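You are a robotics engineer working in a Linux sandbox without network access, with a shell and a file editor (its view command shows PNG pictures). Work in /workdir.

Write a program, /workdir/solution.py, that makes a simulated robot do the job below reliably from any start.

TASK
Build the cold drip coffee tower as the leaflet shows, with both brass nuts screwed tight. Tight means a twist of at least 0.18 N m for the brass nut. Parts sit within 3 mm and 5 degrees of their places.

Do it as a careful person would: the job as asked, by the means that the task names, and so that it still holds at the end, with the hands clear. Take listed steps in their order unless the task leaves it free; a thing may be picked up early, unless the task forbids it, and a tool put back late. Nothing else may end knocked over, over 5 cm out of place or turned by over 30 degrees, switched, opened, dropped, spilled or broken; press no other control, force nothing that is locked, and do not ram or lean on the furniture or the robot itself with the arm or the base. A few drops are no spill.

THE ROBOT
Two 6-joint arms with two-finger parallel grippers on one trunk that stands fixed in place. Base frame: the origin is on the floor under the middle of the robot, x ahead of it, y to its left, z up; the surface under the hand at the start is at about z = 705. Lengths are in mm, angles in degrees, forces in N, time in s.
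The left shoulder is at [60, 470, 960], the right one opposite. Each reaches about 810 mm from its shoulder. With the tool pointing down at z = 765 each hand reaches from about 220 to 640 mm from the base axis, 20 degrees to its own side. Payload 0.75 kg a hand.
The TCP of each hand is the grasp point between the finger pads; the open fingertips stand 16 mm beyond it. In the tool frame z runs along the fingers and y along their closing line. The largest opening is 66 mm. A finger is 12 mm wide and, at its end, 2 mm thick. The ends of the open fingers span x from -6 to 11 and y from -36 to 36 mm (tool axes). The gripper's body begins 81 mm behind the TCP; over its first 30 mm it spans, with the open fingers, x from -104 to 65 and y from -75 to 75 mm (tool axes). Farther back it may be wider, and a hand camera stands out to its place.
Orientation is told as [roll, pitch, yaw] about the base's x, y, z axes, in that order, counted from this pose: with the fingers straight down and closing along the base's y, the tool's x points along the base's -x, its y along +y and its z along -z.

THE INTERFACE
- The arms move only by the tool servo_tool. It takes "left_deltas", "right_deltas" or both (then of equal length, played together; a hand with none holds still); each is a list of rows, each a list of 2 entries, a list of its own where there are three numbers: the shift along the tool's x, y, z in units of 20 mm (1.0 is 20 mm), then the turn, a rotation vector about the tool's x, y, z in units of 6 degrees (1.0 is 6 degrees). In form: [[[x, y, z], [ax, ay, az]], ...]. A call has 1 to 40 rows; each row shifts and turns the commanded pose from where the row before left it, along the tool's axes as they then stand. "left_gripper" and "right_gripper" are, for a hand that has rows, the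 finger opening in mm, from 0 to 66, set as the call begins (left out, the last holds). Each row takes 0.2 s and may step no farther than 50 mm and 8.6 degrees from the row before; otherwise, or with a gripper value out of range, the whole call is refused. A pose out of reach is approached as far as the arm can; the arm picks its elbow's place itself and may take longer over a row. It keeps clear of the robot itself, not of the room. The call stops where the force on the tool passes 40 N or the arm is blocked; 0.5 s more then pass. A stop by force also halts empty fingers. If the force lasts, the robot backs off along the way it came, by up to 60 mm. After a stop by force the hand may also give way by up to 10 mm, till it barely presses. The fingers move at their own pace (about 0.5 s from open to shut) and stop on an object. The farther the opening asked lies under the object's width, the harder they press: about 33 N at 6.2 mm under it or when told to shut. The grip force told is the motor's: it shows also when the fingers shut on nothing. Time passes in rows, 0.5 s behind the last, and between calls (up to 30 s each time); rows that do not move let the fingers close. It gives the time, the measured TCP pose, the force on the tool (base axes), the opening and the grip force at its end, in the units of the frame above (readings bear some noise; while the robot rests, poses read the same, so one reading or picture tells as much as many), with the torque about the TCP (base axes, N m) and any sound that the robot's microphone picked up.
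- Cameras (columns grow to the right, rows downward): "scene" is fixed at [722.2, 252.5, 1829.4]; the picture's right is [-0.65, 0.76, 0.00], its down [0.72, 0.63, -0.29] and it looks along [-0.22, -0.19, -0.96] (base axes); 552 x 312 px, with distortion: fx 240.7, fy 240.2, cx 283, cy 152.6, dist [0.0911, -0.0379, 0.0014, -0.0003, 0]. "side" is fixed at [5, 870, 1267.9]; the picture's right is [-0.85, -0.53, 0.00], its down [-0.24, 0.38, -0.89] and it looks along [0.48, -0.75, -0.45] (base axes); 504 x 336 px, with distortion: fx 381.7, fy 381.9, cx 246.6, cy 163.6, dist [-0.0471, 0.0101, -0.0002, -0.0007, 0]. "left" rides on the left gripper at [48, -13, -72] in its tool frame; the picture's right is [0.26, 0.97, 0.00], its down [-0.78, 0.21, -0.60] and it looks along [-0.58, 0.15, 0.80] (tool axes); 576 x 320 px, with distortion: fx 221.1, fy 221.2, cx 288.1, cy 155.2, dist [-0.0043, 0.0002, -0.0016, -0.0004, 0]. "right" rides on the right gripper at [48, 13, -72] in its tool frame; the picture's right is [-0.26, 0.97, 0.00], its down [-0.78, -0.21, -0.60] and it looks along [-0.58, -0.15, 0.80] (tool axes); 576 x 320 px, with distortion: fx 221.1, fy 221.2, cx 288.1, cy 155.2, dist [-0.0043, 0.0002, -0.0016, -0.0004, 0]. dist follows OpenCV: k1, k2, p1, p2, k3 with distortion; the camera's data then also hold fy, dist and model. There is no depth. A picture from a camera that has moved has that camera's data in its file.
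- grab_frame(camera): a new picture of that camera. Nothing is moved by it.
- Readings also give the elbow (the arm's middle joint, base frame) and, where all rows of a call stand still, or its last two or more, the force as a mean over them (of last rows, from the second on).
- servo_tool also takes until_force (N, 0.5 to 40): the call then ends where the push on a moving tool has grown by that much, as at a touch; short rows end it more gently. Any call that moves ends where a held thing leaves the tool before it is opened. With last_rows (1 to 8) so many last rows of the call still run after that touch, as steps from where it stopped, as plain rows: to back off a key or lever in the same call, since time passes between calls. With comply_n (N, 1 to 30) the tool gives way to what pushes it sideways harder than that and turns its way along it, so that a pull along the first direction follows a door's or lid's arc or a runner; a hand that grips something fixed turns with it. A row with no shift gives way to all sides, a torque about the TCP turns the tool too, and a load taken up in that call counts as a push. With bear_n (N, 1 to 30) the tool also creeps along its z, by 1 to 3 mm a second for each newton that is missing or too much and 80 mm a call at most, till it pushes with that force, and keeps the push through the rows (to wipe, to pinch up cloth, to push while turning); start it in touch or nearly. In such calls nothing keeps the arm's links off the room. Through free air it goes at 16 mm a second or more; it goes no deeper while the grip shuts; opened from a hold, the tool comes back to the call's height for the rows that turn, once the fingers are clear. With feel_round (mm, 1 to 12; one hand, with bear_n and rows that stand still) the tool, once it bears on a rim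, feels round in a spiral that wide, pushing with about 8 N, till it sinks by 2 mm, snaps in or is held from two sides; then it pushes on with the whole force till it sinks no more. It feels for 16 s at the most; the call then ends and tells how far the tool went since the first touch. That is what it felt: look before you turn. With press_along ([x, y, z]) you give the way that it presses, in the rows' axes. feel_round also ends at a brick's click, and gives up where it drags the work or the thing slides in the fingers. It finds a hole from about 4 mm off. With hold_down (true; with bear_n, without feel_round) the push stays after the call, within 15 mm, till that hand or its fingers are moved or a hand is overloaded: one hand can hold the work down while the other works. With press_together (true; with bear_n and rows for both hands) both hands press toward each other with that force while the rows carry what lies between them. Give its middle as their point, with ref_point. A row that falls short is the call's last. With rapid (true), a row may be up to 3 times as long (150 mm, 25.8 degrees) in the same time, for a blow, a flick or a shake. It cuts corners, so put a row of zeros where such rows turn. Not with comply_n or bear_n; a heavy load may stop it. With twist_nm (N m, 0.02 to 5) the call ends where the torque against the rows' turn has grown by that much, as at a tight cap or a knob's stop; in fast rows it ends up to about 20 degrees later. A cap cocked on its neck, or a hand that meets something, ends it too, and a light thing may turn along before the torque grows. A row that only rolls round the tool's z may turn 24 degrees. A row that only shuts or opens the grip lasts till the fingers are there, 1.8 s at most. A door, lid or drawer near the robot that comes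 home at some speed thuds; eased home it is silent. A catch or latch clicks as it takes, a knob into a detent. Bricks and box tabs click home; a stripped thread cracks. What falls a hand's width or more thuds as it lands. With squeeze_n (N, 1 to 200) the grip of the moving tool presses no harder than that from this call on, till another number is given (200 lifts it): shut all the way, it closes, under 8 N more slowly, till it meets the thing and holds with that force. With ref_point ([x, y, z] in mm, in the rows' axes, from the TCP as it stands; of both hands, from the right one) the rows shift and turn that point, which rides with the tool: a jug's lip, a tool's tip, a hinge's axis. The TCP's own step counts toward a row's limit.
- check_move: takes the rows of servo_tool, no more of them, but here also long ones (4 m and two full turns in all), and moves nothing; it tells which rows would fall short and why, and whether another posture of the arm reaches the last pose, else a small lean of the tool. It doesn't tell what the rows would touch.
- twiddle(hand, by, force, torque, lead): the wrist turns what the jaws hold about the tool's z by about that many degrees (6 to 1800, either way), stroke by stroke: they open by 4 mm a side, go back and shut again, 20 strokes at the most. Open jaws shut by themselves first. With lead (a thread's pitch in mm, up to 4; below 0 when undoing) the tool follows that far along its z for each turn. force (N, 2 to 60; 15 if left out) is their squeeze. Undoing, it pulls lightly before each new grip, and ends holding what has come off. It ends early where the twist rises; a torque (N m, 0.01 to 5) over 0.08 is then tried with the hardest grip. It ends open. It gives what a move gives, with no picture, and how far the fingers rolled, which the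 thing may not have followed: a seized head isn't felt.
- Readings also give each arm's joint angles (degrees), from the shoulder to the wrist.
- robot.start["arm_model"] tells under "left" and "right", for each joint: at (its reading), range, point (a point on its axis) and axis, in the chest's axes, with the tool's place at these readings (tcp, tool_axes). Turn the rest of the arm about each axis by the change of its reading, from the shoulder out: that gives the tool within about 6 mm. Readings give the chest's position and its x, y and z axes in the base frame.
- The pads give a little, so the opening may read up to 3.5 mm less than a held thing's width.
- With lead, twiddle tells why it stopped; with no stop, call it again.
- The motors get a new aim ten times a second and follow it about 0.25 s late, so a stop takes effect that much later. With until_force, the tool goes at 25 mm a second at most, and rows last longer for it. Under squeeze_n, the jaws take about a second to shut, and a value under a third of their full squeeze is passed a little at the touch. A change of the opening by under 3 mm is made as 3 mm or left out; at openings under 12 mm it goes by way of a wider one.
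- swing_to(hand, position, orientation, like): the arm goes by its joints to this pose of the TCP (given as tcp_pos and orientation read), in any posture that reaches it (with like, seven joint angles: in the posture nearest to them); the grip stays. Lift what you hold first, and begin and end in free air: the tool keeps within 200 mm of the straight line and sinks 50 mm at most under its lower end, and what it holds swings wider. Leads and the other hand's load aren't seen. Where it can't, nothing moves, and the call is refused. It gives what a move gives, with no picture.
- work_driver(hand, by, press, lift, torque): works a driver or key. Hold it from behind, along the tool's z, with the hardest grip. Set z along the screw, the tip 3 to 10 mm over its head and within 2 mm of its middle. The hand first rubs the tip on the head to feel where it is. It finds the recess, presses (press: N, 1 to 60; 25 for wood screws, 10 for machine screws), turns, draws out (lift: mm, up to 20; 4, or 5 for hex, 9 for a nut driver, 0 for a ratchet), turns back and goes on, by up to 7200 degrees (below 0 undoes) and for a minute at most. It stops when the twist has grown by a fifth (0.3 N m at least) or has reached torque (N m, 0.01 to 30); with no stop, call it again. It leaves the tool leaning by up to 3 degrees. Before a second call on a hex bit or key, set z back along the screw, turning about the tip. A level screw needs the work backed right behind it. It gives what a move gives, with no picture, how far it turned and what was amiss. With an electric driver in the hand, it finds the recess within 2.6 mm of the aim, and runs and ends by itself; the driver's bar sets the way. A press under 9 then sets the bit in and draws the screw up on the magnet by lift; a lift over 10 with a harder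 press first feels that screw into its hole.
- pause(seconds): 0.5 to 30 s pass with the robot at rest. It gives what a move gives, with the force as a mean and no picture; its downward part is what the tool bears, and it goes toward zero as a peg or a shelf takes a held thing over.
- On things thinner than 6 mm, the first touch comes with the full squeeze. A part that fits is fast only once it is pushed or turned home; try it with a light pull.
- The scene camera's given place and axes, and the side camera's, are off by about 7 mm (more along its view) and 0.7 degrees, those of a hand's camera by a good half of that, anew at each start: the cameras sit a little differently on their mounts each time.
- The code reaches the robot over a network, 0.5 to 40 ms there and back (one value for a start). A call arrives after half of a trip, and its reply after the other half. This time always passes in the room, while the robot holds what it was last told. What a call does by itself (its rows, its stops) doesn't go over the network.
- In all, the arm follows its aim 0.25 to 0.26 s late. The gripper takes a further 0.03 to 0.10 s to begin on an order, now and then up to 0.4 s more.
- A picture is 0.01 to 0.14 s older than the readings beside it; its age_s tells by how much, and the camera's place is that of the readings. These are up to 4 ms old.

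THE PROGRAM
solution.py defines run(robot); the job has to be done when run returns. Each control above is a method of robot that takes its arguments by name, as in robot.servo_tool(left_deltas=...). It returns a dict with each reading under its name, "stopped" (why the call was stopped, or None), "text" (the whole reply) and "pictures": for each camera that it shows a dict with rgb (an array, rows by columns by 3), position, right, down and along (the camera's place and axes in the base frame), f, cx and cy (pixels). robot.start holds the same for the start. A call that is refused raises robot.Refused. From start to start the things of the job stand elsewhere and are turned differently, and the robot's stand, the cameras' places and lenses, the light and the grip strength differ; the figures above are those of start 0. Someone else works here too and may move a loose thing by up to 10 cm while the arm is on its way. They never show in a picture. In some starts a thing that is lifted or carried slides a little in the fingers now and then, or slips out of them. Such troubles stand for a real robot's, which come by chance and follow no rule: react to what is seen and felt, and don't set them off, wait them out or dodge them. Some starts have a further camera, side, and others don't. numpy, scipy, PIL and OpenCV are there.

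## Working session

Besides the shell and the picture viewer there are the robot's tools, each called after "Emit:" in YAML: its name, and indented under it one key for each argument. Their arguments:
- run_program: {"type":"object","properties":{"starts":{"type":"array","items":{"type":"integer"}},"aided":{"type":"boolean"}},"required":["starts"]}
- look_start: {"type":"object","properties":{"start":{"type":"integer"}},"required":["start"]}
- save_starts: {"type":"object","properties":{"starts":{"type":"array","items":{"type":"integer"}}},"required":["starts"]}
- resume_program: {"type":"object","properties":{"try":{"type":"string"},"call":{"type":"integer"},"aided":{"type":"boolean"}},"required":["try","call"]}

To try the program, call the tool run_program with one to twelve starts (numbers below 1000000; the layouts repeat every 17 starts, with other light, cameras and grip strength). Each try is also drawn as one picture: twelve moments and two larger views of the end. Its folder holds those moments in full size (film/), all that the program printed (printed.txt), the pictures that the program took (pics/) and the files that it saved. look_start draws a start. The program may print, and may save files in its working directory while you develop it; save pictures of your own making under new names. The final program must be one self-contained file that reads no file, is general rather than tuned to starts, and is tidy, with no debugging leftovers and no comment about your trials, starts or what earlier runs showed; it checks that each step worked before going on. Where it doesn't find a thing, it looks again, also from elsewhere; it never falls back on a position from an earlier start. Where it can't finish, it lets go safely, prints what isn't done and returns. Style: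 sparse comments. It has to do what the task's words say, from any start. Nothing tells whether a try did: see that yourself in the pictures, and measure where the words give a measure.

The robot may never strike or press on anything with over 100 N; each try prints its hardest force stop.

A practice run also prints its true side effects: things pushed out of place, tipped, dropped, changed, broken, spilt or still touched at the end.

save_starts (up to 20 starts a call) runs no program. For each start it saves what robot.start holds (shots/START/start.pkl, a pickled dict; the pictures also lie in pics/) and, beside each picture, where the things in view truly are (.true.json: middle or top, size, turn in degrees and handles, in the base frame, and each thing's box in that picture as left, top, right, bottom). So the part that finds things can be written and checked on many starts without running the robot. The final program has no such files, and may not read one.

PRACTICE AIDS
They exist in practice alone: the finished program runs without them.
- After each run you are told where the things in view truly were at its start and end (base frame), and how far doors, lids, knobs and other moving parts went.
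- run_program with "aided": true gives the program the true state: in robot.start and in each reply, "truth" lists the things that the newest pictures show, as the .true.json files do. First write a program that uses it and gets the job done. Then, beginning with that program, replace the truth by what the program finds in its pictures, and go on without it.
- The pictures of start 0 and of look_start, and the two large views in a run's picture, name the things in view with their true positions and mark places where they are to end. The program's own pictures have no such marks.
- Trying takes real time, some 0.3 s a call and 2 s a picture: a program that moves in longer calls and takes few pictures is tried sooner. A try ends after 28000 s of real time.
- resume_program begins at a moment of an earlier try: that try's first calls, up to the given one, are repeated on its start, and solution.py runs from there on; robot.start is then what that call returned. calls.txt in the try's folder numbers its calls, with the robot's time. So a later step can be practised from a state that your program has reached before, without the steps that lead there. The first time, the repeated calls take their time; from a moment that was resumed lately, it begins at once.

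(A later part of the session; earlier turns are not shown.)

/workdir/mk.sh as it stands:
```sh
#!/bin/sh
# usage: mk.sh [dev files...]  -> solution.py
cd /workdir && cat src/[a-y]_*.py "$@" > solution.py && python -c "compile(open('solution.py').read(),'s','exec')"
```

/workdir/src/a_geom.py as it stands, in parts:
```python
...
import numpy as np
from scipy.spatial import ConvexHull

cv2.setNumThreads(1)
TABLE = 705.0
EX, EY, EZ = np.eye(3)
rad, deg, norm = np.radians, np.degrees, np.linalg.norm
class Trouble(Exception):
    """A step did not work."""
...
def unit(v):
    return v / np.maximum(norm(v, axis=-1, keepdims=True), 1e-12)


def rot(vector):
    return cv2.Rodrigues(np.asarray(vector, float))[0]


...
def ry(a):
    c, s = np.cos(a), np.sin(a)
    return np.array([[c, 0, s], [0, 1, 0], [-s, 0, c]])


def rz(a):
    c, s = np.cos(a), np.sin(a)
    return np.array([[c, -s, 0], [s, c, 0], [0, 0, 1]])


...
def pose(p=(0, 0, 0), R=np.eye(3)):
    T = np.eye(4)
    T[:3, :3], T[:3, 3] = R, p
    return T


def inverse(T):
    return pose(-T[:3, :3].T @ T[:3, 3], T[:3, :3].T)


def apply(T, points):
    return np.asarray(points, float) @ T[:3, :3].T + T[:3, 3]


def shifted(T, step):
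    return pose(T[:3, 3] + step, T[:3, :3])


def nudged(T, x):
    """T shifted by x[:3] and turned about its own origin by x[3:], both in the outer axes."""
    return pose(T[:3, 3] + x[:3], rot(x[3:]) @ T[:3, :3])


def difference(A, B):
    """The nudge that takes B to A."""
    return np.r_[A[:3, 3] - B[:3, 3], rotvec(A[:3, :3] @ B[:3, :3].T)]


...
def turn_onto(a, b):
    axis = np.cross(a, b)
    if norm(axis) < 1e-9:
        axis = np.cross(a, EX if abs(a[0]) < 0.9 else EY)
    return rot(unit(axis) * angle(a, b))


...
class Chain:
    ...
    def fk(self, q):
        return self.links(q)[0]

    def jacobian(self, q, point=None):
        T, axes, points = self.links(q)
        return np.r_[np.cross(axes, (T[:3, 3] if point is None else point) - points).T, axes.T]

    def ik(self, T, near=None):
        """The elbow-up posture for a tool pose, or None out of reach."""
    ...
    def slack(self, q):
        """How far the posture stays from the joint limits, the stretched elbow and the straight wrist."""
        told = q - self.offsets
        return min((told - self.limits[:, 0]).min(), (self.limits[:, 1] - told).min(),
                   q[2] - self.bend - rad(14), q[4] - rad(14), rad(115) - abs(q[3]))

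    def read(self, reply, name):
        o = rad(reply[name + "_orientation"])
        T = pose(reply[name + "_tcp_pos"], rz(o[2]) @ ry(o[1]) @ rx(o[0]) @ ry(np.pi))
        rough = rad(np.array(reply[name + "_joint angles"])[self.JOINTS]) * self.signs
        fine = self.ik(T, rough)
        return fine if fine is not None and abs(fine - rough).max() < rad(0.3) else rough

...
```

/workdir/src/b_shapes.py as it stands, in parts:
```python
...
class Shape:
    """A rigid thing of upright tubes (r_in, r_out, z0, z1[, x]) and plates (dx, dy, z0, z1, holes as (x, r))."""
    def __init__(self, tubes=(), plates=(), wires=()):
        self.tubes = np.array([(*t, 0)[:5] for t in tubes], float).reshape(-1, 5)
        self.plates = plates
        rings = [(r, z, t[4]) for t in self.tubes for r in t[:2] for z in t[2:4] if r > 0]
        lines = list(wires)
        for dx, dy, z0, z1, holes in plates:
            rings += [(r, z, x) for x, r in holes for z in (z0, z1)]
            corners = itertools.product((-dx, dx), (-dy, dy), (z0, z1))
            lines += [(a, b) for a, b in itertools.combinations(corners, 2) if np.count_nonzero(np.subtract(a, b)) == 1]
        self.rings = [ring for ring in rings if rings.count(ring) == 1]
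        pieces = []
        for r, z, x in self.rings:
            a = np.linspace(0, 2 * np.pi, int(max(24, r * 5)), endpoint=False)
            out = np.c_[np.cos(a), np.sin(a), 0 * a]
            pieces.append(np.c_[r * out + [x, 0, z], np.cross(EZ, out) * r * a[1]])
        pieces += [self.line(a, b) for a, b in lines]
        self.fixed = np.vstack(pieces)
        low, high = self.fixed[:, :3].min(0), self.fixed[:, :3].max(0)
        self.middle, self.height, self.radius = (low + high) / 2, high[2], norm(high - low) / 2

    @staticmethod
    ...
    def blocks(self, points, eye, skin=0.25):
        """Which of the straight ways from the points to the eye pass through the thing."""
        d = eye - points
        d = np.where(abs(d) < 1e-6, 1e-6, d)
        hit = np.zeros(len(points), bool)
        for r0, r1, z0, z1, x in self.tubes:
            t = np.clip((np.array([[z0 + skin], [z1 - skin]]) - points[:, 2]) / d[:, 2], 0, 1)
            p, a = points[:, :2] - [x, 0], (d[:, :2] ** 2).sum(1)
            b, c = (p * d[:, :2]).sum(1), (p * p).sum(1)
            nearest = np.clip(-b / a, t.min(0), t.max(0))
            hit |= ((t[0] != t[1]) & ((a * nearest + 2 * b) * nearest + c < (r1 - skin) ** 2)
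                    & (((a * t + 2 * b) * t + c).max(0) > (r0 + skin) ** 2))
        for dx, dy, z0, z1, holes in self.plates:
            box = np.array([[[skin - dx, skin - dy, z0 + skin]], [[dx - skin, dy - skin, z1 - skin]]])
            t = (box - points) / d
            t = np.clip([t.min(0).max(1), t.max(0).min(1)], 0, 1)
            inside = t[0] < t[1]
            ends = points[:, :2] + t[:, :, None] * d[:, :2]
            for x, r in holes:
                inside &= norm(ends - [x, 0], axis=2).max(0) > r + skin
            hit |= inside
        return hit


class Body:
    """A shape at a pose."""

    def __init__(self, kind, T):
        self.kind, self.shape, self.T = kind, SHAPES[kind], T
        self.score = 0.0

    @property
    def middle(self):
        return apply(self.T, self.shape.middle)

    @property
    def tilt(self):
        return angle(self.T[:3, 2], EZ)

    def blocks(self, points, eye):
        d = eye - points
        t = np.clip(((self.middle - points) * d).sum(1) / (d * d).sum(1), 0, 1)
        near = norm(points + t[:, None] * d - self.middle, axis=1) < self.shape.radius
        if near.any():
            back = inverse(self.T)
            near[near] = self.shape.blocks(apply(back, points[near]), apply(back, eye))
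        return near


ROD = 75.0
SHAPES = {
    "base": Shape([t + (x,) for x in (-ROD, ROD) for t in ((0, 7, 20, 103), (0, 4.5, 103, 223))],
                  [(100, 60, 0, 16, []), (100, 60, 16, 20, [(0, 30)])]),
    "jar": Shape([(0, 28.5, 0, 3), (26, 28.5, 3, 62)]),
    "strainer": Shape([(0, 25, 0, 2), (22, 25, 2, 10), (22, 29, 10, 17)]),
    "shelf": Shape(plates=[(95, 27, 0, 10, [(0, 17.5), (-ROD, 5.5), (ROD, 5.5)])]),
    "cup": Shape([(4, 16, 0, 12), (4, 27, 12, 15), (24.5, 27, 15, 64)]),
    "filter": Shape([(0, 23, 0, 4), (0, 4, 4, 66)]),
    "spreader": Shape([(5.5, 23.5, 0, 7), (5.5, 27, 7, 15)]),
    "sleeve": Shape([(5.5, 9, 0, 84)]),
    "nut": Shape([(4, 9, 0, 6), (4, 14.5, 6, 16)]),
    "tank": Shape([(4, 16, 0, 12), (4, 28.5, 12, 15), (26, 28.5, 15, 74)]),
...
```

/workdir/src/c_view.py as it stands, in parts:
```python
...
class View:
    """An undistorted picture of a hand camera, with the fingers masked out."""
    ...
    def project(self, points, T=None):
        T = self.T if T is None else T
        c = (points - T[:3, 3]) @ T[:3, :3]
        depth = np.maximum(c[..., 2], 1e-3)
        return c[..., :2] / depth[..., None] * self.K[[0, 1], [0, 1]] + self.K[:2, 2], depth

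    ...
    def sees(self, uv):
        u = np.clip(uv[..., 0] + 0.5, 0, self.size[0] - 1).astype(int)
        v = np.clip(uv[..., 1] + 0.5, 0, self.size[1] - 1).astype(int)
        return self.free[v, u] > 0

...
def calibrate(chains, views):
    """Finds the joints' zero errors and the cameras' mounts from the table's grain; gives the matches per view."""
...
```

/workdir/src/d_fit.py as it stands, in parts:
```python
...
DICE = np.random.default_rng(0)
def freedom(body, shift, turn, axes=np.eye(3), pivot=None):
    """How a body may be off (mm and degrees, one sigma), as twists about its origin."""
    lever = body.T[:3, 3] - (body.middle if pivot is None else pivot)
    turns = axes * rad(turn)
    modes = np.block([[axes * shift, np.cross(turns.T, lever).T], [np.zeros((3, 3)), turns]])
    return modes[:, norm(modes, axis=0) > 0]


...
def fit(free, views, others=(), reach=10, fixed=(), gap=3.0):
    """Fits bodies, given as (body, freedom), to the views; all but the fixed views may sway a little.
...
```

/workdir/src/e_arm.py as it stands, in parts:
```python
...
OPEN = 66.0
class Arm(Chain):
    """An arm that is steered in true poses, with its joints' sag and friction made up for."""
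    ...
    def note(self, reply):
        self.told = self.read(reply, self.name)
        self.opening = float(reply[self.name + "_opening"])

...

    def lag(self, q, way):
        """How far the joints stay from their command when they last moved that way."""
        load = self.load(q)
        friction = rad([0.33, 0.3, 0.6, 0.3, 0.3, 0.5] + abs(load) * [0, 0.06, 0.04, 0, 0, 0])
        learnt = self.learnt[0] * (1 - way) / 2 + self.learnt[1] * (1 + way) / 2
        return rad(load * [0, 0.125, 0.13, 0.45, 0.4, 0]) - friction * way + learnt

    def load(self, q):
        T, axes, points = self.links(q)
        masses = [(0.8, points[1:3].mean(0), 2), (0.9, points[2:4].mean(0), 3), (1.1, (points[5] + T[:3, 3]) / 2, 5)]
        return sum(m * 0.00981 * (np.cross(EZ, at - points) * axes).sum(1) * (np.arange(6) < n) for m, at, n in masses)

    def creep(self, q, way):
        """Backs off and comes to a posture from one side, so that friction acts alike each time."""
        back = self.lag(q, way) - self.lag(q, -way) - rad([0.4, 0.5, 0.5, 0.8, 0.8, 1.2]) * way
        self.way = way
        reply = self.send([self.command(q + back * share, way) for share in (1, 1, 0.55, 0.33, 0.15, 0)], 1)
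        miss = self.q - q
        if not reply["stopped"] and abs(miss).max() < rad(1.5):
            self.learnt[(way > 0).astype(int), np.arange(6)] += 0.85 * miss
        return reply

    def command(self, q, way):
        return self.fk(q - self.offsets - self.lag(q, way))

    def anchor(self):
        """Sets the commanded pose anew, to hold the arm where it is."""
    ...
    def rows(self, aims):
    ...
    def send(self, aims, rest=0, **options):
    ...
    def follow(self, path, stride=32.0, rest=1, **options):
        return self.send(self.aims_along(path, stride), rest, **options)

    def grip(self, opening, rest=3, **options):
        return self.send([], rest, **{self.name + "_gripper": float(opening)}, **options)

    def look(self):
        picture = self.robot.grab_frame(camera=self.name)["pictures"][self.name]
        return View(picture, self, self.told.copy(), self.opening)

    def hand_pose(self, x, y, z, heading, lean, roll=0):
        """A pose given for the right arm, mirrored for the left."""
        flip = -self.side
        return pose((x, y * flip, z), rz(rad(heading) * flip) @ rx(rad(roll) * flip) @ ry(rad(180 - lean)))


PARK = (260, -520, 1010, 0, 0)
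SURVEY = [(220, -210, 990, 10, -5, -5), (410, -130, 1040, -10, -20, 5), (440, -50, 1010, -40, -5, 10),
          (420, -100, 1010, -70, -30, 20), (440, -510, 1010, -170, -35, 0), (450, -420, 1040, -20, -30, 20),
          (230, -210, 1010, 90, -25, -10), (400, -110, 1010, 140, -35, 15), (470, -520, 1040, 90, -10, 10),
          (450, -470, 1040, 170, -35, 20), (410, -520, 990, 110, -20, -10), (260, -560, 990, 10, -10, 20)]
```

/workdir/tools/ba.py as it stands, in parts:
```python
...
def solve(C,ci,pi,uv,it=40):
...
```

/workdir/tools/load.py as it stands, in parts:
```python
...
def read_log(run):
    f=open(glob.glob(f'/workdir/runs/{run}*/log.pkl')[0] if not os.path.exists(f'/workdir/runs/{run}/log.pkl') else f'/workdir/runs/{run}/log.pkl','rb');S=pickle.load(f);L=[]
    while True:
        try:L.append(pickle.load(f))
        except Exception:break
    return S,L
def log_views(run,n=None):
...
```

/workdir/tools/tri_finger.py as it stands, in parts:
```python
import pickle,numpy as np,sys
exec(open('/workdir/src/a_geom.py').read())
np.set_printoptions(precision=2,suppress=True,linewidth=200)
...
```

```bash
cd /workdir && python - <<'E'
s=open('src/b_shapes.py').read()
s=s.replace('''        self.middle, self.height, self.radius = (low + high) / 2, high[2], norm(high - low) / 2
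''','''        self.middle, self.height = (low + high) / 2, high[2]
        self.radius = norm(self.fixed[:, :3] - self.middle, axis=1).max()
''')
s=s.replace('''        return hit


class Body:''','''        return hit

    def distance(self, points):
        x, y, z = points.T
        least = np.full(len(points), np.inf)
        for r0, r1, z0, z1, at in self.tubes:
            r = np.hypot(x - at, y)
            least = np.minimum(least, outside(np.maximum(r - r1, r0 - r) if r0 else r - r1, np.maximum(z0 - z, z - z1)))
        for dx, dy, z0, z1, holes in self.plates:
            flat = outside(abs(x) - dx, abs(y) - dy)
            for at, r in holes:
                flat = np.maximum(flat, r - np.hypot(x - at, y))
            least = np.minimum(least, outside(flat, np.maximum(z0 - z, z - z1)))
        return least

    def balls(self):
        """Balls (x, y, z, r) that roughly make up the outside."""
        balls = [filled(-dx, dx, -dy, dy, z0, z1, 6) for dx, dy, z0, z1, _ in self.plates]
        for _, r, z0, z1, x in self.tubes:
            small = min(r, 5, (z1 - z0) / 2 + 1)
            turns = np.linspace(0, 2 * np.pi, int((r - small) * 0.8) + 1, endpoint=False)
            balls.append([(x + (r - small) * np.cos(a), (r - small) * np.sin(a), z, small)
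                          for z in spread(z0, z1, small, 2.5) for a in turns])
        return np.vstack(balls)


def outside(a, b):
    return np.hypot(np.maximum(a, 0), np.maximum(b, 0)) + np.minimum(np.maximum(a, b), 0)


def spread(a, b, r, pitch=1.3):
    if b - a <= 2 * r:
        return [(a + b) / 2]
    return np.linspace(a + 0.9 * r, b - 0.9 * r, int((b - a - 1.8 * r) / (pitch * r)) + 2)


def filled(x0, x1, y0, y1, z0, z1, r):
    return np.array(list(itertools.product(spread(x0, x1, r), spread(y0, y1, r), spread(z0, z1, r), [r])))


class Body:''')
s=s.replace('''    def __init__(self, kind, T):
        self.kind, self.shape, self.T = kind, SHAPES[kind], T
''','''    def __init__(self, kind, T, shape=None):
        self.kind, self.shape, self.T = kind, shape or SHAPES[kind], T
''')
open('src/b_shapes.py','w').write(s)
E
cat > src/f_room.py <<'E'


# ---------------------------------------------------------------- keeping clear

PINCH = np.array([2.5, 0.0, 9.0])


def finger_balls():
    balls = []
    for z in (14, 10, 5, -1, -8, -16, -26, -37, -49, -61, -72):
        back = 16 - z
        r, wide = min(1.5 + 0.14 * back, 10), min(5.5 + 0.31 * back, 26 if z > -55 else 22)
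        balls += [(2.5 + x, min(0.11 * back, 6) + r, z, r) for x in np.linspace(r - wide, wide - r, 3)]
    return np.array(balls)


FINGER = finger_balls()
SPARE_CAMERA = filled(-21, 21, -22, 22, -12, 12, 9)
SPARE_CAMERA[:, :3] = apply(pose((-83, 0, -106), ry(rad(25))), SPARE_CAMERA[:, :3])
PALM = np.vstack([filled(-20, 22, -76, 76, -112, -81, 13), filled(-66, -24, -14, 14, -130, -110, 10), SPARE_CAMERA,
                  [(-5, 0, z, 34) for z in (-130, -155, -180, -200)]])


def hand_balls(opening, side):
    """The gripper in its tool frame, the fingers first."""
    finger = FINGER + [0, opening / 2, 0, 0]
    lens = np.vstack([filled(38, 66, -15, 15, -92, -64, 9), filled(18, 44, -8, 8, -88, -76, 7)]) - [0, 13 * side, 0, 0]
    return np.vstack([finger, finger * [1, -1, 1, 1], lens, PALM])


def carried(T, balls):
    return np.c_[apply(T, balls[:, :3]), balls[:, 3]]


def arm_balls(arm, q, hand):
    """The hand's balls and the arm's links in the room."""
    T, _, joints = arm.links(q)
    links = np.vstack([np.linspace(joints[3], joints[2], 9)[1:], np.linspace(joints[2], joints[1], 5)[1:3]])
    return np.vstack([carried(T, hand), np.c_[links, np.full(len(links), 42.0)]])


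def gaps(balls, bodies, far=60.0):
    """The room between each ball and the bodies, up to far."""
    flat = balls.reshape(-1, 4)
    least = flat[:, 2] - TABLE
    for body in bodies:
        near = np.flatnonzero(((flat[:, :3] - body.middle) ** 2).sum(1) < (body.shape.radius + far + flat[:, 3]) ** 2)
        least[near] = np.minimum(least[near], body.shape.distance(apply(inverse(body.T), flat[near, :3])))
    return np.minimum(least - flat[:, 3], far).reshape(balls.shape[:-1])


def block(kind, x0, x1, y0, y1, z0, z1, T=np.eye(4)):
    """A box to keep out of."""
    shape = Shape(plates=[((x1 - x0) / 2, (y1 - y0) / 2, 0, z1 - z0, [])])
    return Body(kind, T @ pose(((x0 + x1) / 2, (y0 + y1) / 2, z0)), shape)
E
cat > dev/rec.py <<'E'


import pickle, time as _time, traceback, os, io, glob
np.set_printoptions(precision=2, suppress=True, linewidth=220)
class Recorder:
    def __init__(s, robot, n=0):
        s.robot, s.start, s.Refused, s.n = robot, robot.start, robot.Refused, n
        s.f = open('log.pkl', 'wb'); pickle.dump(robot.start, s.f); s.last = robot.start; s.truth = robot.start.get('truth', []); s.t = robot.start['time']
    def __getattr__(s, name):
        if name.startswith('__'): raise AttributeError(name)
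        def f(**k):
            s.n += 1
            try: r = getattr(s.robot, name)(**k)
            except s.Refused as e:
                pickle.dump((name, k, str(e)), s.f); raise
            pickle.dump((name, k, dict(r)), s.f); s.f.flush(); s.last = r
            if 'truth' in r: s.truth = r['truth']
            if 'time' in r: s.t = r['time']
            return r
        return f
KIND={'amber jar':'jar','jar strainer':'strainer','grounds cup':'cup','stemmed filter':'filter','drip spreader':'spreader','water tank':'tank','needle valve':'valve','tank lid':'lid','tower shelf':'shelf','brass sleeve':'sleeve','brass nut':'nut','drip tower base':'base','glassware board':'board','tower parts board':'board'}
def true_body(t):
    k=KIND[t['name']];return Body(k,pose([t['centre'][0],t['centre'][1],t['centre'][2]-t['size'][2]/2 if k!='board' else 705],rz(rad(t['yaw']))))
E
cat > dev/q3.py <<'E'
def run(robot):
    robot=Recorder(robot);arms=[];arms+=[Arm(robot,n,arms) for n in('left','right')]
    L,R=arms
    import sys
    for a in arms: a.anchor()
    # where the servo's own keep-out begins
    def can(a,T):
        old=a.aim;rows=[]
        for t in (pose([T[0,3],T[1,3],1000],T[:3,:3]),T):
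            x=difference(t,old);b=old[:3,:3].T;rows.append([(b@x[:3]/20).tolist(),(b@deg(x[3:])/6).tolist()]);old=t
        return robot.check_move(**{a.name+'_deltas':rows})['text']
    for x,y in((150,-300),(170,-300),(190,-300),(210,-300),(230,-300),(250,-300),(210,-450),(210,-100),(240,-100),(240,0)):
        print(x,y,can(R,R.hand_pose(x,y,722,0,0))[:330].replace('\n',' '))
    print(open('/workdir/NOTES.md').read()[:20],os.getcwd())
E
./mk.sh dev/rec.py dev/q3.py
```

```text
(no output)
```

Emit:
resume_program:
  try: "012_start0"
  call: 71
  aided: true

```text
start 0: the program crashed; ended at 109 s after 0 calls; force stops 0; side effects: none; picture: runs/014_start0/film.png
truly, at the start (base frame, mm): amber jar middle [630.0, 236.0, 745.0], turned -84.0 degrees; jar strainer middle [486.0, 442.0, 719.0], turned 34.0 degrees; grounds cup middle [365.0, 391.0, 746.0], turned 162.0 degrees; stemmed filter middle [335.0, 285.0, 747.0], turned -166.0 degrees; drip spreader middle [513.0, 351.0, 721.0], turned 73.0 degrees; water tank middle [642.0, 139.0, 742.0], turned 143.0 degrees; needle valve middle [348.0, -260.0, 764.0], turned -88.0 degrees; tank lid middle [329.0, -336.0, 721.0], turned 145.0 degrees; tower shelf middle [594.0, -335.0, 719.0], turned -93.0 degrees; brass sleeve middle [433.0, -248.0, 756.0], turned -88.0 degrees; tower shelf middle [513.0, -330.0, 719.0], turned -88.0 degrees; brass sleeve middle [436.0, -363.0, 756.0], turned -88.0 degrees; brass nut middle [611.0, -189.0, 713.0], turned -128.0 degrees; brass nut middle [392.0, -417.0, 722.0], turned 147.0 degrees; glassware board middle [497.0, 305.0, 709.0], turned -90.0 degrees; drip tower base middle [522.0, -10.0, 817.0], turned -90.0 degrees
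truly, at the end (base frame, mm): amber jar middle [630.0, 236.0, 745.0], turned -84.0 degrees; jar strainer middle [486.0, 442.0, 719.0], turned 34.0 degrees; grounds cup middle [365.0, 391.0, 746.0], turned 162.0 degrees; stemmed filter middle [335.0, 285.0, 747.0], turned -166.0 degrees; drip spreader middle [513.0, 351.0, 721.0], turned 73.0 degrees; water tank middle [642.0, 139.0, 742.0], turned 143.0 degrees; needle valve middle [348.0, -260.0, 764.0], turned -88.0 degrees; tank lid middle [329.0, -336.0, 721.0], turned 145.0 degrees; tower shelf middle [594.0, -335.0, 719.0], turned -93.0 degrees; brass sleeve middle [433.0, -248.0, 756.0], turned -88.0 degrees; tower shelf middle [513.0, -330.0, 719.0], turned -88.0 degrees; brass sleeve middle [436.0, -363.0, 756.0], turned -88.0 degrees; brass nut middle [611.0, -189.0, 713.0], turned -128.0 degrees; brass nut middle [392.0, -417.0, 722.0], turned 147.0 degrees; teal gym shorts middle [420.0, -683.0, 740.0], its own corners (two of the hem, then the upper outer ends) [[469.0, -694.0, 706.0], [464.0, -577.0, 706.0], [353.0, -564.0, 710.0], [330.0, -712.0, 707.0]], the middle of its top edge [399.0, -606.0, 706.0], 18% lying open; tower parts board middle [475.0, -331.0, 719.0], turned -88.0 degrees
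truly, parts that move: coffee mill crank turns from 0 (shut) to 360 (open) degrees: 0 at the start, 0 to 0 on the way, 0 at the end
Traceback (most recent call last):
  File "solution.py", line 819, in run
    robot=Recorder(robot);arms=[];arms+=[Arm(robot,n,arms) for n in('left','right')]
                                         ~~~^^^^^^^^^^^^^^
  File "solution.py", line 625, in __init__
    super().__init__(robot.start, name)
    ~~~~~~~~~~~~~~~~^^^^^^^^^^^^^^^^^^^
  File "solution.py", line 130, in __init__
    self.told_mount = inverse(tool) @ camera_pose(start["pictures"][name])
                                                  ~~~~~~~~~~~~~~~~~^^^^^^
KeyError: 'left'
```

```bash
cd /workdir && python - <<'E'
s=open('src/a_geom.py').read()
s=s.replace("from scipy.spatial import ConvexHull\n","from scipy.sparse.csgraph import dijkstra\n")
open('src/a_geom.py','w').write(s)
s=open('src/e_arm.py').read()
a=s.index('    def lag(self');b=s.index('    def load(self')
s=s[:a]+'''    def lag(self, q, way):
        """How far the joints stay from their command when they last moved that way."""
        load = self.load(q)
        friction = rad([0.33, 0.3, 0.35, 0.25, 0.15, 0.5] + abs(load) * [0, 0.06, 0.04, 0, 0, 0])
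        learnt = self.learnt[0] * (1 - way) / 2 + self.learnt[1] * (1 + way) / 2
        return rad(load * [0, 0.125, 0.13, 0.45, 0.4, 0]) - friction * way + learnt

'''+s[b:]
a=s.index('    def creep(self');b=s.index('    def command(self')
s=s[:a]+'''    def creep(self, T, onward, within=0.6, tries=4):
        """Comes to a pose with every joint moving as it will go on, so that friction acts alike each time."""
        q = self.reach(T)
        way = np.where(np.linalg.solve(self.jacobian(q), np.r_[onward, 0, 0, 0]) < 0, -1.0, 1.0)
        back = -rad([0.9, 1.5, 1.6, 1.2, 1.0, 1.6]) * way
        for attempt in range(tries):
            self.way = way
            reply = self.send([self.command(q + back * share, way) for share in (1, 1, 0.45, 0)], 1)
            miss = self.q - q
            if reply["stopped"] or abs(miss).max() > rad(2.5):
                break
            error = difference(self.T, T)
            print("    creep", error[:3], deg(error[3:]), deg(miss), way) if LOUD else None  # DEV
            if norm(np.cross(error[:3], onward)) < within and norm(error[:3]) < 3 * within:
                break
            self.learnt[(way > 0).astype(int), np.arange(6)] += (0.6 if attempt else 0.85) * miss
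        return reply

    def reach(self, T):
        q = self.ik(T, self.q)
        if q is None:
            raise Trouble(f"a pose is out of the {self.name} arm's reach")
        return q

    def line(self, T, stride=10.0, start=None, rest=1, **options):
        """Moves the tool straight to a pose."""
        start = self.T if start is None else start
        x = difference(T, start)
        n = int(max(norm(x[:3]), 3 * deg(norm(x[3:]))) / stride) + 1
        aims, a = [], self.reach(start)
        for k in range(1, n + 1):
            b = self.reach(nudged(start, x * k / n))
            self.way = np.where(abs(b - a) > rad(0.1) / n, np.sign(b - a), self.way)
            aims.append(self.command(b, self.way))
            a = b
        return self.send(aims, rest, **options)

'''+s[b:]
s=s.replace('''STILL =''','''LOUD = False  # DEV
STILL =''',1)
open('src/e_arm.py','w').write(s)
E
cat > src/g_cell.py <<'E'


# ---------------------------------------------------------------- the two arms in the room

class Cell:
    """The arms, what is known of the room, and moves that keep clear of it."""

    def __init__(self, robot):
        self.arms = []
        self.arms += [Arm(robot, name, self.arms) for name in ("left", "right")]
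        self.things, self.fixtures = [], [block("platform", -250, 180, -560, 560, 600, 830)]
        self.views = []

    def other(self, arm):
        return self.arms[arm is self.arms[0]]

    def obstacles(self, *leave):
        held = [arm.held for arm in self.arms]
        return [b for b in self.things + self.fixtures if b not in leave and b not in held]

    def outfit(self, arm):
        """The balls of the hand and of what it holds."""
        hand = hand_balls(arm.opening, arm.side)
        return hand if arm.held is None else np.vstack([hand, carried(arm.hold, arm.held.shape.balls())])

    def room(self, arm, postures, hand, bodies, both=True):
        """The least gap in each posture; to the other arm it counts 25 mm less."""
        balls = np.array([arm_balls(arm, q, hand) for q in postures])
        least = gaps(balls, bodies).min(1)
        if both:
            other = self.other(arm)
            theirs = arm_balls(other, other.q, self.outfit(other))[::2]
            for k, mine in enumerate(balls[:, ::2]):
                apart = np.sqrt(((mine[:, None, :3] - theirs[:, :3]) ** 2).sum(2)) - mine[:, 3:] - theirs[:, 3]
                least[k] = min(least[k], apart.min() - 25)
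        return least

    def route(self, arm, goal, margin=18.0):
        """Postures that lead to the goal through free air."""
        hand, bodies, start = self.outfit(arm), self.obstacles(), arm.q
        ends = self.room(arm, [start, goal], hand, bodies)
        lever = np.array([500, 500, 450, 200, 220, 110.0])

        def free(a, b):
            qs = np.linspace(a, b, int(norm((b - a) * lever) / 14) + 2)
            need = np.minimum.reduce([np.full(len(qs), margin)] +
                                     [gap - 1.5 + 0.08 * norm((qs - q) * lever, axis=1) for q, gap in zip((start, goal), ends)])
            return (self.room(arm, qs, hand, bodies) >= need).all()

        if free(start, goal):
            return [goal]
        nodes = []
        for q, up, back in itertools.product((start, goal), (0, 40, 90, 160, 240), (0, 50, 120)):
            T = arm.fk(q)
            inward = unit((arm.shoulder - T[:3, 3]) * [1, 1, 0])
            nodes += [arm.ik(shifted(T, up * EZ + back * way)) for way in (inward, -T[:3, 2] * [1, 1, 0])[:1 + (back > 0)]]
        for share in DICE.uniform(0, 1, 50):
            nodes.append(start + (goal - start) * share + rad([0, -20, 5, 0, 0, 0]) + DICE.normal(size=6) * rad(14))
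        nodes = [q for q in nodes if q is not None and arm.slack(q) > 0]
        nodes = np.array([start, goal] + [q for q, gap in zip(nodes, self.room(arm, nodes, hand, bodies)) if gap > margin])
        costs, known = norm((nodes[:, None] - nodes) * lever, axis=2) + 40, set()
        costs[0, 1] = costs[1, 0] = np.inf
        for _ in range(400):
            before = dijkstra(costs, indices=0, return_predecessors=True)[1]
            if before[1] < 0:
                break
            path = [1]
            while path[0]:
                path.insert(0, before[path[0]])
            for edge in zip(path, path[1:]):
                if edge not in known and not free(*nodes[list(edge)]):
                    costs[edge] = costs[edge[::-1]] = np.inf
                    break
                known.add(edge)
            else:
                return list(nodes[path[1:]])
        raise Trouble(f"the {arm.name} arm finds no free way")

    def travel(self, arm, goal):
        for q in self.route(arm, goal):
            reply = arm.follow([q], stride=32.0 if arm.held is None else 24.0)
            if reply["stopped"]:
                arm.anchor()
                raise Trouble(f"the {arm.name} arm was stopped on its way: {reply['stopped']}")

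    def park(self, arm):
        goal = arm.ik(arm.hand_pose(*PARK))
        if abs(goal - arm.q).max() > rad(5):
            self.travel(arm, goal)

    def survey(self):
        """Looks over the table with both hands and calibrates the arms on those pictures."""
        for arm in self.arms:
            arm.anchor()
            if arm.T[2, 3] < 1000:
                arm.line(shifted(arm.T, (1010 - arm.T[2, 3]) * EZ), 25)
            arm.follow([arm.ik(arm.hand_pose(*PARK))])
        for arm in self.arms:
            for place in SURVEY:
                arm.follow([arm.ik(arm.hand_pose(*place))], rest=2)
                self.views.append(arm.look())
            arm.follow([arm.ik(arm.hand_pose(*PARK))])
        return calibrate(self.arms, self.views)
E
cat >> dev/rec.py <<'E'
class _P(pickle.Pickler):
    def persistent_id(s,o):
        if isinstance(o,type) and globals().get(o.__name__) is o: return ('c',o.__name__)
        if isinstance(o,Recorder): return ('r',)
        if isinstance(o,Shape):
            for k,v in SHAPES.items():
                if v is o: return ('s',k)
class _U(pickle.Unpickler):
    def persistent_load(s,p):
        return globals().get(p[1]) if p[0]=='c' else s.robot if p[0]=='r' else SHAPES[p[1]]
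def _get(v): return {k:x for k,x in v.__dict__.items() if k!='smooth'}
def _set(v,d): v.__dict__.update(d);v.smooth=cv2.GaussianBlur(v.rgb.astype(np.float32),(0,0),0.5)
View.__getstate__=_get;View.__setstate__=_set
def dump(o,name):
    with open(name,'wb') as f:_P(f).dump(o)
def load(name,robot=None):
    with open(name,'rb') as f:
        u=_U(f);u.robot=robot;return u.load()
E
cat >> tools/load.py <<'E'
exec(compile(open('/workdir/dev/rec.py').read(),'rec','exec'))
def offline_cell(run,cls=None):
    S,C,V,TR=log_views(run);_,L=read_log(run)
    class Fake: start=S
    r=Recorder.__new__(Recorder);r.__dict__.update(start=S)
    cell=(cls or Cell)(r);V=V[:12]+V[16:28] if len(V)==32 else V[:24]
    for v in V: v.chain=cell.arms[v.chain is C['right']]
    cell.views=V;f=f'/workdir/runs/{run}/M.pkl'
    global table_matches
    tm=table_matches
    if not os.path.exists(f): pickle.dump(tm(V),open(f,'wb'))
    table_matches=lambda v:pickle.load(open(f,'rb'))
    cell.counts=calibrate(cell.arms,V);table_matches=tm
    last=[x for x in L if not isinstance(x[2],str) and 'time' in x[2]][-1][2]
    for a in cell.arms:a.note(last)
    return cell,TR
E
mkdir -p ck; python - <<'E'
exec(open('tools/load.py').read())
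cell,TR=offline_cell('012_start0');print(cell.counts)
cell.things=[true_body(t) for t in TR]
for b,t in zip(cell.things,TR):
    vs=sorted([v for v in cell.views if v.sees(v.project(b.middle[None])[0])[0]],key=lambda v:norm(v.T[:3,3]-b.middle))[:12]
    m=b.middle;fit([(b,freedom(b,(4,4,2),(10,10,1) if t['tilt'] else (.3,.3,1)))],vs,cell.things);print(b.kind,b.middle-m,round(b.score,2),deg(b.tilt).round(1))
dump(cell,'ck/cell0.pkl')
t=time.time();L,R=cell.arms
print(cell.route(L,L.ik(L.hand_pose(520,10,780,0,40))),time.time()-t)
E
cat > dev/q3.py <<'E'
def run(robot):
    robot=Recorder(robot);cell=load('/workdir/ck/cell0.pkl',robot)
    L,R=cell.arms
    for a in cell.arms: a.anchor()
    def can(a,T):
        old=a.aim;rows=[]
        for t in (pose([T[0,3],T[1,3],1000],T[:3,:3]),T):
            x=difference(t,old);b=old[:3,:3].T;rows.append([(b@x[:3]/20).tolist(),(b@deg(x[3:])/6).tolist()]);old=t
        return robot.check_move(**{a.name+'_deltas':rows})['text']
    for x,y in((150,-300),(190,-300),(210,-300),(230,-300),(250,-300),(210,-450),(210,-100),(240,0)):
        print(x,y,can(R,R.hand_pose(x,y,722,0,0))[:230].replace('\n',' '))
E
./mk.sh dev/rec.py dev/q3.py
```

```text
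[ 43 246 104 255 104  90 134 255 149 134 155 124  29 248 106 249 139 107  62 230 144 157 123  45]
jar [ 5.45 -7.04 -1.65] 0.57 0.2
strainer [ 6.85 -4.63 -0.91] 0.79 14.2
cup [ 7.05 -3.3  -2.55] 0.67 0.7
filter [ 5.77 -2.49 -2.88] 0.79 0.0
spreader [ 6.26 -5.5  -1.27] 0.81 0.1
tank [ 5.09 -7.21 -1.98] 0.61 0.6
valve [-3.11 -1.85 -0.88] 0.48 0.0
lid [-3.56 -1.96 -4.44] 0.74 0.1
shelf [ 0.17 -4.72 -6.14] 0.8 0.9
sleeve [-2.99 -3.2  -1.66] 0.6 0.1
shelf [-4.15 -5.26 -1.68] 0.77 0.3
sleeve [-3.95 -3.57 -1.6 ] 0.61 0.0
nut [-1.5  -7.06 -2.05] 0.64 0.0
nut [-5.01 -3.07 -3.01] 0.81 0.0
board [ 6.7  -5.33 -3.39] 0.82 0.3
base [ 2.3  -5.02 -0.33] 0.65 0.3
board [-2.9  -4.7  -4.38] 0.82 0.1
[array([-1.08,  0.74,  0.98,  0.68,  1.14, -1.29]), array([-0.97,  1.15,  0.73,  0.71,  0.94, -1.3 ])] 2.5950493812561035
```

Emit:
resume_program:
  try: "012_start0"
  call: 71

```text
start 0: the program ran to its end; ended at 111 s after 10 calls; force stops 0; side effects: none; picture: runs/015_start0/film.png
truly, at the start (base frame, mm): amber jar middle [630.0, 236.0, 745.0], turned -84.0 degrees; jar strainer middle [486.0, 442.0, 719.0], turned 34.0 degrees; grounds cup middle [365.0, 391.0, 746.0], turned 162.0 degrees; stemmed filter middle [335.0, 285.0, 747.0], turned -166.0 degrees; drip spreader middle [513.0, 351.0, 721.0], turned 73.0 degrees; water tank middle [642.0, 139.0, 742.0], turned 143.0 degrees; needle valve middle [348.0, -260.0, 764.0], turned -88.0 degrees; tank lid middle [329.0, -336.0, 721.0], turned 145.0 degrees; tower shelf middle [594.0, -335.0, 719.0], turned -93.0 degrees; brass sleeve middle [433.0, -248.0, 756.0], turned -88.0 degrees; tower shelf middle [513.0, -330.0, 719.0], turned -88.0 degrees; brass sleeve middle [436.0, -363.0, 756.0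], turned -88.0 degrees; brass nut middle [611.0, -189.0, 713.0], turned -128.0 degrees; brass nut middle [392.0, -417.0, 722.0], turned 147.0 degrees; glassware board middle [497.0, 305.0, 709.0], turned -90.0 degrees; drip tower base middle [522.0, -10.0, 817.0], turned -90.0 degrees
truly, at the end (base frame, mm): amber jar middle [630.0, 236.0, 745.0], turned -84.0 degrees; jar strainer middle [486.0, 442.0, 719.0], turned 34.0 degrees; grounds cup middle [365.0, 391.0, 746.0], turned 162.0 degrees; stemmed filter middle [335.0, 285.0, 747.0], turned -166.0 degrees; drip spreader middle [513.0, 351.0, 721.0], turned 73.0 degrees; water tank middle [642.0, 139.0, 742.0], turned 143.0 degrees; needle valve middle [348.0, -260.0, 764.0], turned -88.0 degrees; tank lid middle [329.0, -336.0, 721.0], turned 145.0 degrees; tower shelf middle [594.0, -335.0, 719.0], turned -93.0 degrees; brass sleeve middle [433.0, -248.0, 756.0], turned -88.0 degrees; tower shelf middle [513.0, -330.0, 719.0], turned -88.0 degrees; brass sleeve middle [436.0, -363.0, 756.0], turned -88.0 degrees; brass nut middle [611.0, -189.0, 713.0], turned -128.0 degrees; brass nut middle [392.0, -417.0, 722.0], turned 147.0 degrees; teal gym shorts middle [420.0, -683.0, 740.0], its own corners (two of the hem, then the upper outer ends) [[469.0, -694.0, 706.0], [464.0, -577.0, 706.0], [353.0, -564.0, 710.0], [330.0, -712.0, 707.0]], the middle of its top edge [399.0, -606.0, 706.0], 18% lying open; tower parts board middle [475.0, -331.0, 719.0], turned -88.0 degrees
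150 -300 right hand would fall short: row 2 (row 2: the arm would meet the robot's body; short by 132.0 mm and 0.0 degrees; no clear posture reaches the last pose from here)
190 -300 right hand would fall short: row 2 (row 2: the arm would meet the robot's body; short by 107.0 mm and 0.0 degrees; no clear posture reaches the last pose from here)
210 -300 right hand would fall short: row 2 (row 2: the arm would meet the robot's body; short by 45.0 mm and 0.0 degrees; no clear posture reaches the last pose from here; it does with the tool turned by [-21.0, 21.0, 0.0] degrees about t
230 -300 right hand would fall short: row 2 (row 2: the arm would meet the robot's body; short by 45.0 mm and 0.0 degrees; no clear posture reaches the last pose from here; it does with the tool turned by [-11.0, 11.0, 0.0] degrees about t
250 -300 every row is in reach
210 -450 right hand would fall short: row 2 (row 2: the arm would meet the robot's body; short by 113.0 mm and 0.0 degrees; no clear posture reaches the last pose from here; it does with the tool turned by [-21.0, 21.0, 0.0] degrees about 
210 -100 right hand would fall short: row 2 (row 2: the arm would meet the robot's body; short by 44.0 mm and 0.0 degrees; no clear posture reaches the last pose from here; it does with the tool turned by [-21.0, 21.0, 0.0] degrees about t
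240 0 right hand would fall short: row 2 (row 2: the arm would meet the robot's body; short by 29.0 mm and 0.0 degrees; no clear posture reaches the last pose from here; it does with the tool turned by [-11.0, 11.0, 0.0] degrees about t
```

```bash
cd /workdir && cat > src/h_grasp.py <<'E'


# ---------------------------------------------------------------- choosing grasps and viewpoints

# kind: pinch height, width there, best lean, squeeze
GRIPS = {"jar": (46, 57, 35, 18), "strainer": (15, 58, 30, 15), "cup": (48, 54, 35, 18), "filter": (52, 8, 35, 18),
         "spreader": (14, 54, 30, 15), "sleeve": (60, 18, 40, 22), "nut": (12, 29, 20, 22), "tank": (56, 57, 35, 18),
         "valve": (90, 14, 35, 18), "lid": (14, 57, 30, 15), "shelf": (9, 54, 10, 30)}


def grasp(height, heading, lean, along=0.0):
    """The tool's pose in a part's frame."""
    R = rz(heading) @ ry(np.pi - lean)
    return pose([along, 0, height] - R @ PINCH, R)


def opening_for(kind):
    return min(OPEN, GRIPS[kind][1] + 22)


def ease(cell, arm, poses, opening, bodies, own=None):
    """How comfortably the arm stands in each pose, in millimetres of room; the fingers may come closer."""
    postures = [arm.ik(T) for T in poses]
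    slack = np.array([-1 if q is None else arm.slack(q) for q in postures])
    result, good = np.full(len(poses), -99.0), np.flatnonzero(slack > 0)
    if len(good):
        hand = hand_balls(opening, arm.side)
        balls = np.array([arm_balls(arm, postures[k], hand) for k in good])
        room, n = gaps(balls, bodies, 30), 2 * len(FINGER)
        if own is not None:
            room[:, n:] = np.minimum(room[:, n:], gaps(balls[:, n:], [own], 30))
        tips = np.r_[FINGER[:, 2], FINGER[:, 2]] > -10
        room[:, :n] += np.where(tips, 7, 3)
        result[good] = np.minimum(room.min(1), 8 + deg(slack[good])) + 0.1 * np.minimum(room[:, n:].min(1), 30) - 3
    return result


def viewpoints(cell, arm, target, directions, distance):
    """Postures, with their room, in which the hand camera sees the target from these directions."""
    ray = unit(arm.mount[:3, :3] @ [0, -0.33, 1])
    poses = []
    for direction, turn in itertools.product(directions, rad(np.arange(0, 360, 30))):
        R = rot(direction * turn) @ turn_onto(ray, -direction)
        poses.append(pose(target + direction * distance - R @ arm.mount[:3, 3], R))
    postures = [(q, k // 12) for k, q in enumerate(map(arm.ik, poses)) if q is not None and arm.slack(q) > rad(3)]
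    if not postures:
        return []
    room = cell.room(arm, [q for q, _ in postures], cell.outfit(arm), cell.obstacles())
    return [(q, directions[k], gap) for (q, k), gap in zip(postures, room)]


def heading_to(azimuth, elevation):
    return np.array([np.cos(azimuth) * np.cos(elevation), np.sin(azimuth) * np.cos(elevation), np.sin(elevation)])
E
cat > dev/q4.py <<'E'
def run(robot):
    global LOUD;LOUD=True
    robot=Recorder(robot);cell=load('/workdir/ck/cell0.pkl',robot)
    L,R=cell.arms;OUT=[]
    for a in cell.arms: a.anchor()
    def near(b,n=8): return sorted([v for v in cell.views if v.sees(v.project(b.middle[None])[0])[0]],key=lambda v:norm(v.T[:3,3]-b.middle))[:n]
    seen=set()
    for b in sorted(cell.things,key=lambda b:b.middle[0]):
      if b.kind not in GRIPS or b.kind in seen or b.kind not in KINDS: continue
      seen.add(b.kind)
      try:
        a=L if b.middle[1]>0 else R;o=cell.other(a);h,w,best,sq=GRIPS[b.kind];op=opening_for(b.kind)
        C=[(az,l) for az in rad(np.arange(0,360,15) if b.kind!='shelf' else [0,180]) for l in rad([0,10,20,30,35,40,45])]
        P=[b.T@grasp(h,*c) for c in C];e=np.minimum(ease(cell,a,P,op,cell.obstacles(b),b),ease(cell,a,[shifted(T,50*EZ) for T in P],op,cell.obstacles(b),b))
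        k=np.argmax(np.minimum(e,15)-.15*abs(deg([c[1] for c in C])-best));print(b.kind,deg(C[k]),e[k].round(1))
        a.grip(op);cell.travel(a,a.reach(shifted(P[k],50*EZ)));a.send([],2);v=a.look();m=b.middle
        fit([(b,freedom(b,(2,2,1),(2,2,1) if b.tilt>.1 else (.3,.3,1)))],[v]+near(b,5),cell.things,fixed=[v]);print('  refit',b.middle-m,round(b.score,2))
        T=b.T@grasp(h,*C[k]);OUT.append((b.kind,'hover',v,b.T,None))
        a.line(shifted(T,25*EZ));a.creep(shifted(T,25*EZ),-EZ,1.0);r=a.line(T,6,shifted(T,25*EZ));print('  at',difference(a.T,T)[:3],r['stopped'])
        OUT.append((b.kind,'open',a.look(),b.T,None))
        r=a.grip(0,8,squeeze_n=sq);print('  opening',a.opening,r[a.name+'_finger_force'],difference(a.T,T)[:3])
        a.held,a.hold=b,inverse(a.T)@b.T;T=a.T
        a.line(shifted(T,(60 if b.kind not in('valve','sleeve') else 60)*EZ),8);b.T=a.T@a.hold
        G=inverse(a.hold);best=None
        for az in rad(np.arange(0,360,15)):
            q=a.ik(pose((400,30*a.side,1030-b.shape.height/2),rz(az))@G)
            if q is not None and a.slack(q)>rad(5):
                s=a.fk(q)[:3,2]@unit(np.array([.6,-a.side,0]))+.3*a.fk(q)[:3,0]@[0,a.side*-1,0]*(b.kind=='shelf')
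                if best is None or s>best[0]:best=s,q
        cell.travel(a,best[1]);a.send([],2);b.T=a.T@a.hold;v=a.look();OUT.append((b.kind,'own',v,b.T,a.T));print('  opening',a.opening)
        for el in(35,0,-30):
            vp=[x for x in viewpoints(cell,o,b.middle,[heading_to(az,rad(el)) for az in rad(np.arange(0,360,15))],(150 if b.kind!='shelf' else 200)) if x[2]>-12]
            if not vp: print('  no view',el);continue
            q=max(vp,key=lambda x:x[1]@a.T[:3,2]-.1*norm(x[0]-o.q))[0]
            try: cell.travel(o,q);o.send([],2);OUT.append((b.kind,el,o.look(),b.T,a.T))
            except Trouble as t: print('  ',el,t)
        cell.park(o)
        cell.travel(a,a.reach(shifted(T,60*EZ)));a.line(shifted(T,25*EZ));a.creep(shifted(T,25*EZ),-EZ,.7);a.line(T,6,shifted(T,25*EZ));b.T=a.T@a.hold
        a.grip(op,4);a.held=None;a.line(shifted(T,60*EZ))
      except Trouble as t: print(b.kind,t);break
      dump(OUT,'out.pkl')
    print('\n'*3+' '*2000)
KINDS=('jar','strainer','cup','filter','spreader','tank','sleeve','nut','valve','lid','shelf')
E
./mk.sh dev/rec.py dev/q4.py
```

```text
(no output)
```

Emit:
resume_program:
  try: "012_start0"
  call: 71

```text
start 0: the program ran to its end; ended at 814 s after 388 calls; force stops 0; side effects: none; picture: runs/016_start0/film.png
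truly, at the start (base frame, mm): amber jar middle [630.0, 236.0, 745.0], turned -84.0 degrees; jar strainer middle [486.0, 442.0, 719.0], turned 34.0 degrees; grounds cup middle [365.0, 391.0, 746.0], turned 162.0 degrees; stemmed filter middle [335.0, 285.0, 747.0], turned -166.0 degrees; drip spreader middle [513.0, 351.0, 721.0], turned 73.0 degrees; water tank middle [642.0, 139.0, 742.0], turned 143.0 degrees; needle valve middle [348.0, -260.0, 764.0], turned -88.0 degrees; tank lid middle [329.0, -336.0, 721.0], turned 145.0 degrees; tower shelf middle [594.0, -335.0, 719.0], turned -93.0 degrees; brass sleeve middle [433.0, -248.0, 756.0], turned -88.0 degrees; tower shelf middle [513.0, -330.0, 719.0], turned -88.0 degrees; brass sleeve middle [436.0, -363.0, 756.0], turned -88.0 degrees; brass nut middle [611.0, -189.0, 713.0], turned -128.0 degrees; brass nut middle [392.0, -417.0, 722.0], turned 147.0 degrees; glassware board middle [497.0, 305.0, 709.0], turned -90.0 degrees; drip tower base middle [522.0, -10.0, 817.0], turned -90.0 degrees
truly, at the end (base frame, mm): amber jar middle [633.0, 235.0, 745.0], turned -84.0 degrees; jar strainer middle [486.0, 442.0, 719.0], turned 34.0 degrees; grounds cup middle [366.0, 390.0, 746.0], turned 162.0 degrees; stemmed filter middle [337.0, 286.0, 747.0], turned -171.0 degrees; drip spreader middle [512.0, 351.0, 721.0], turned 74.0 degrees; water tank middle [644.0, 138.0, 742.0], turned 141.0 degrees; needle valve middle [349.0, -260.0, 764.0], turned -96.0 degrees; tank lid middle [331.0, -336.0, 721.0], turned 147.0 degrees; tower shelf middle [594.0, -335.0, 719.0], turned -93.0 degrees; brass sleeve middle [433.0, -248.0, 756.0], turned -89.0 degrees; tower shelf middle [514.0, -330.0, 719.0], turned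 -88.0 degrees; brass sleeve middle [436.0, -363.0, 756.0], turned -88.0 degrees; brass nut middle [611.0, -189.0, 713.0], turned -128.0 degrees; brass nut middle [395.0, -417.0, 722.0], turned 147.0 degrees; drip tower base middle [522.0, -10.0, 817.0], turned -90.0 degrees; tower leaflet middle [824.0, 309.0, 838.0], turned -96.0 degrees
.  1. -1. -1. -1.  1.]
    creep [ 0.55 -0.36 -0.33] [ 0.06 -0.07  0.01] [-0.05  0.13 -0.21  0.12 -0.03 -0.11] [-1.  1. -1. -1. -1.  1.]
tank [210.  35.] 16.0
  refit [1.62 1.11 0.06] 0.64
    creep [0.35 0.42 1.2 ] [-0.24  0.04 -0.09] [ 0.13 -0.21  0.19 -0.41 -0.19  0.36] [ 1.  1. -1.  1. -1. -1.]
  at [ 0.64 -0.66  4.01] None
  opening 56.1 15.7 [ 3.32 -0.92  5.56]
  opening 56.1
    creep [0.06 0.3  0.25] [-0.26 -0.03 -0.24] [ 0.13 -0.24  0.45 -0.33 -0.53  0.34] [ 1.  1. -1.  1. -1. -1.]
```

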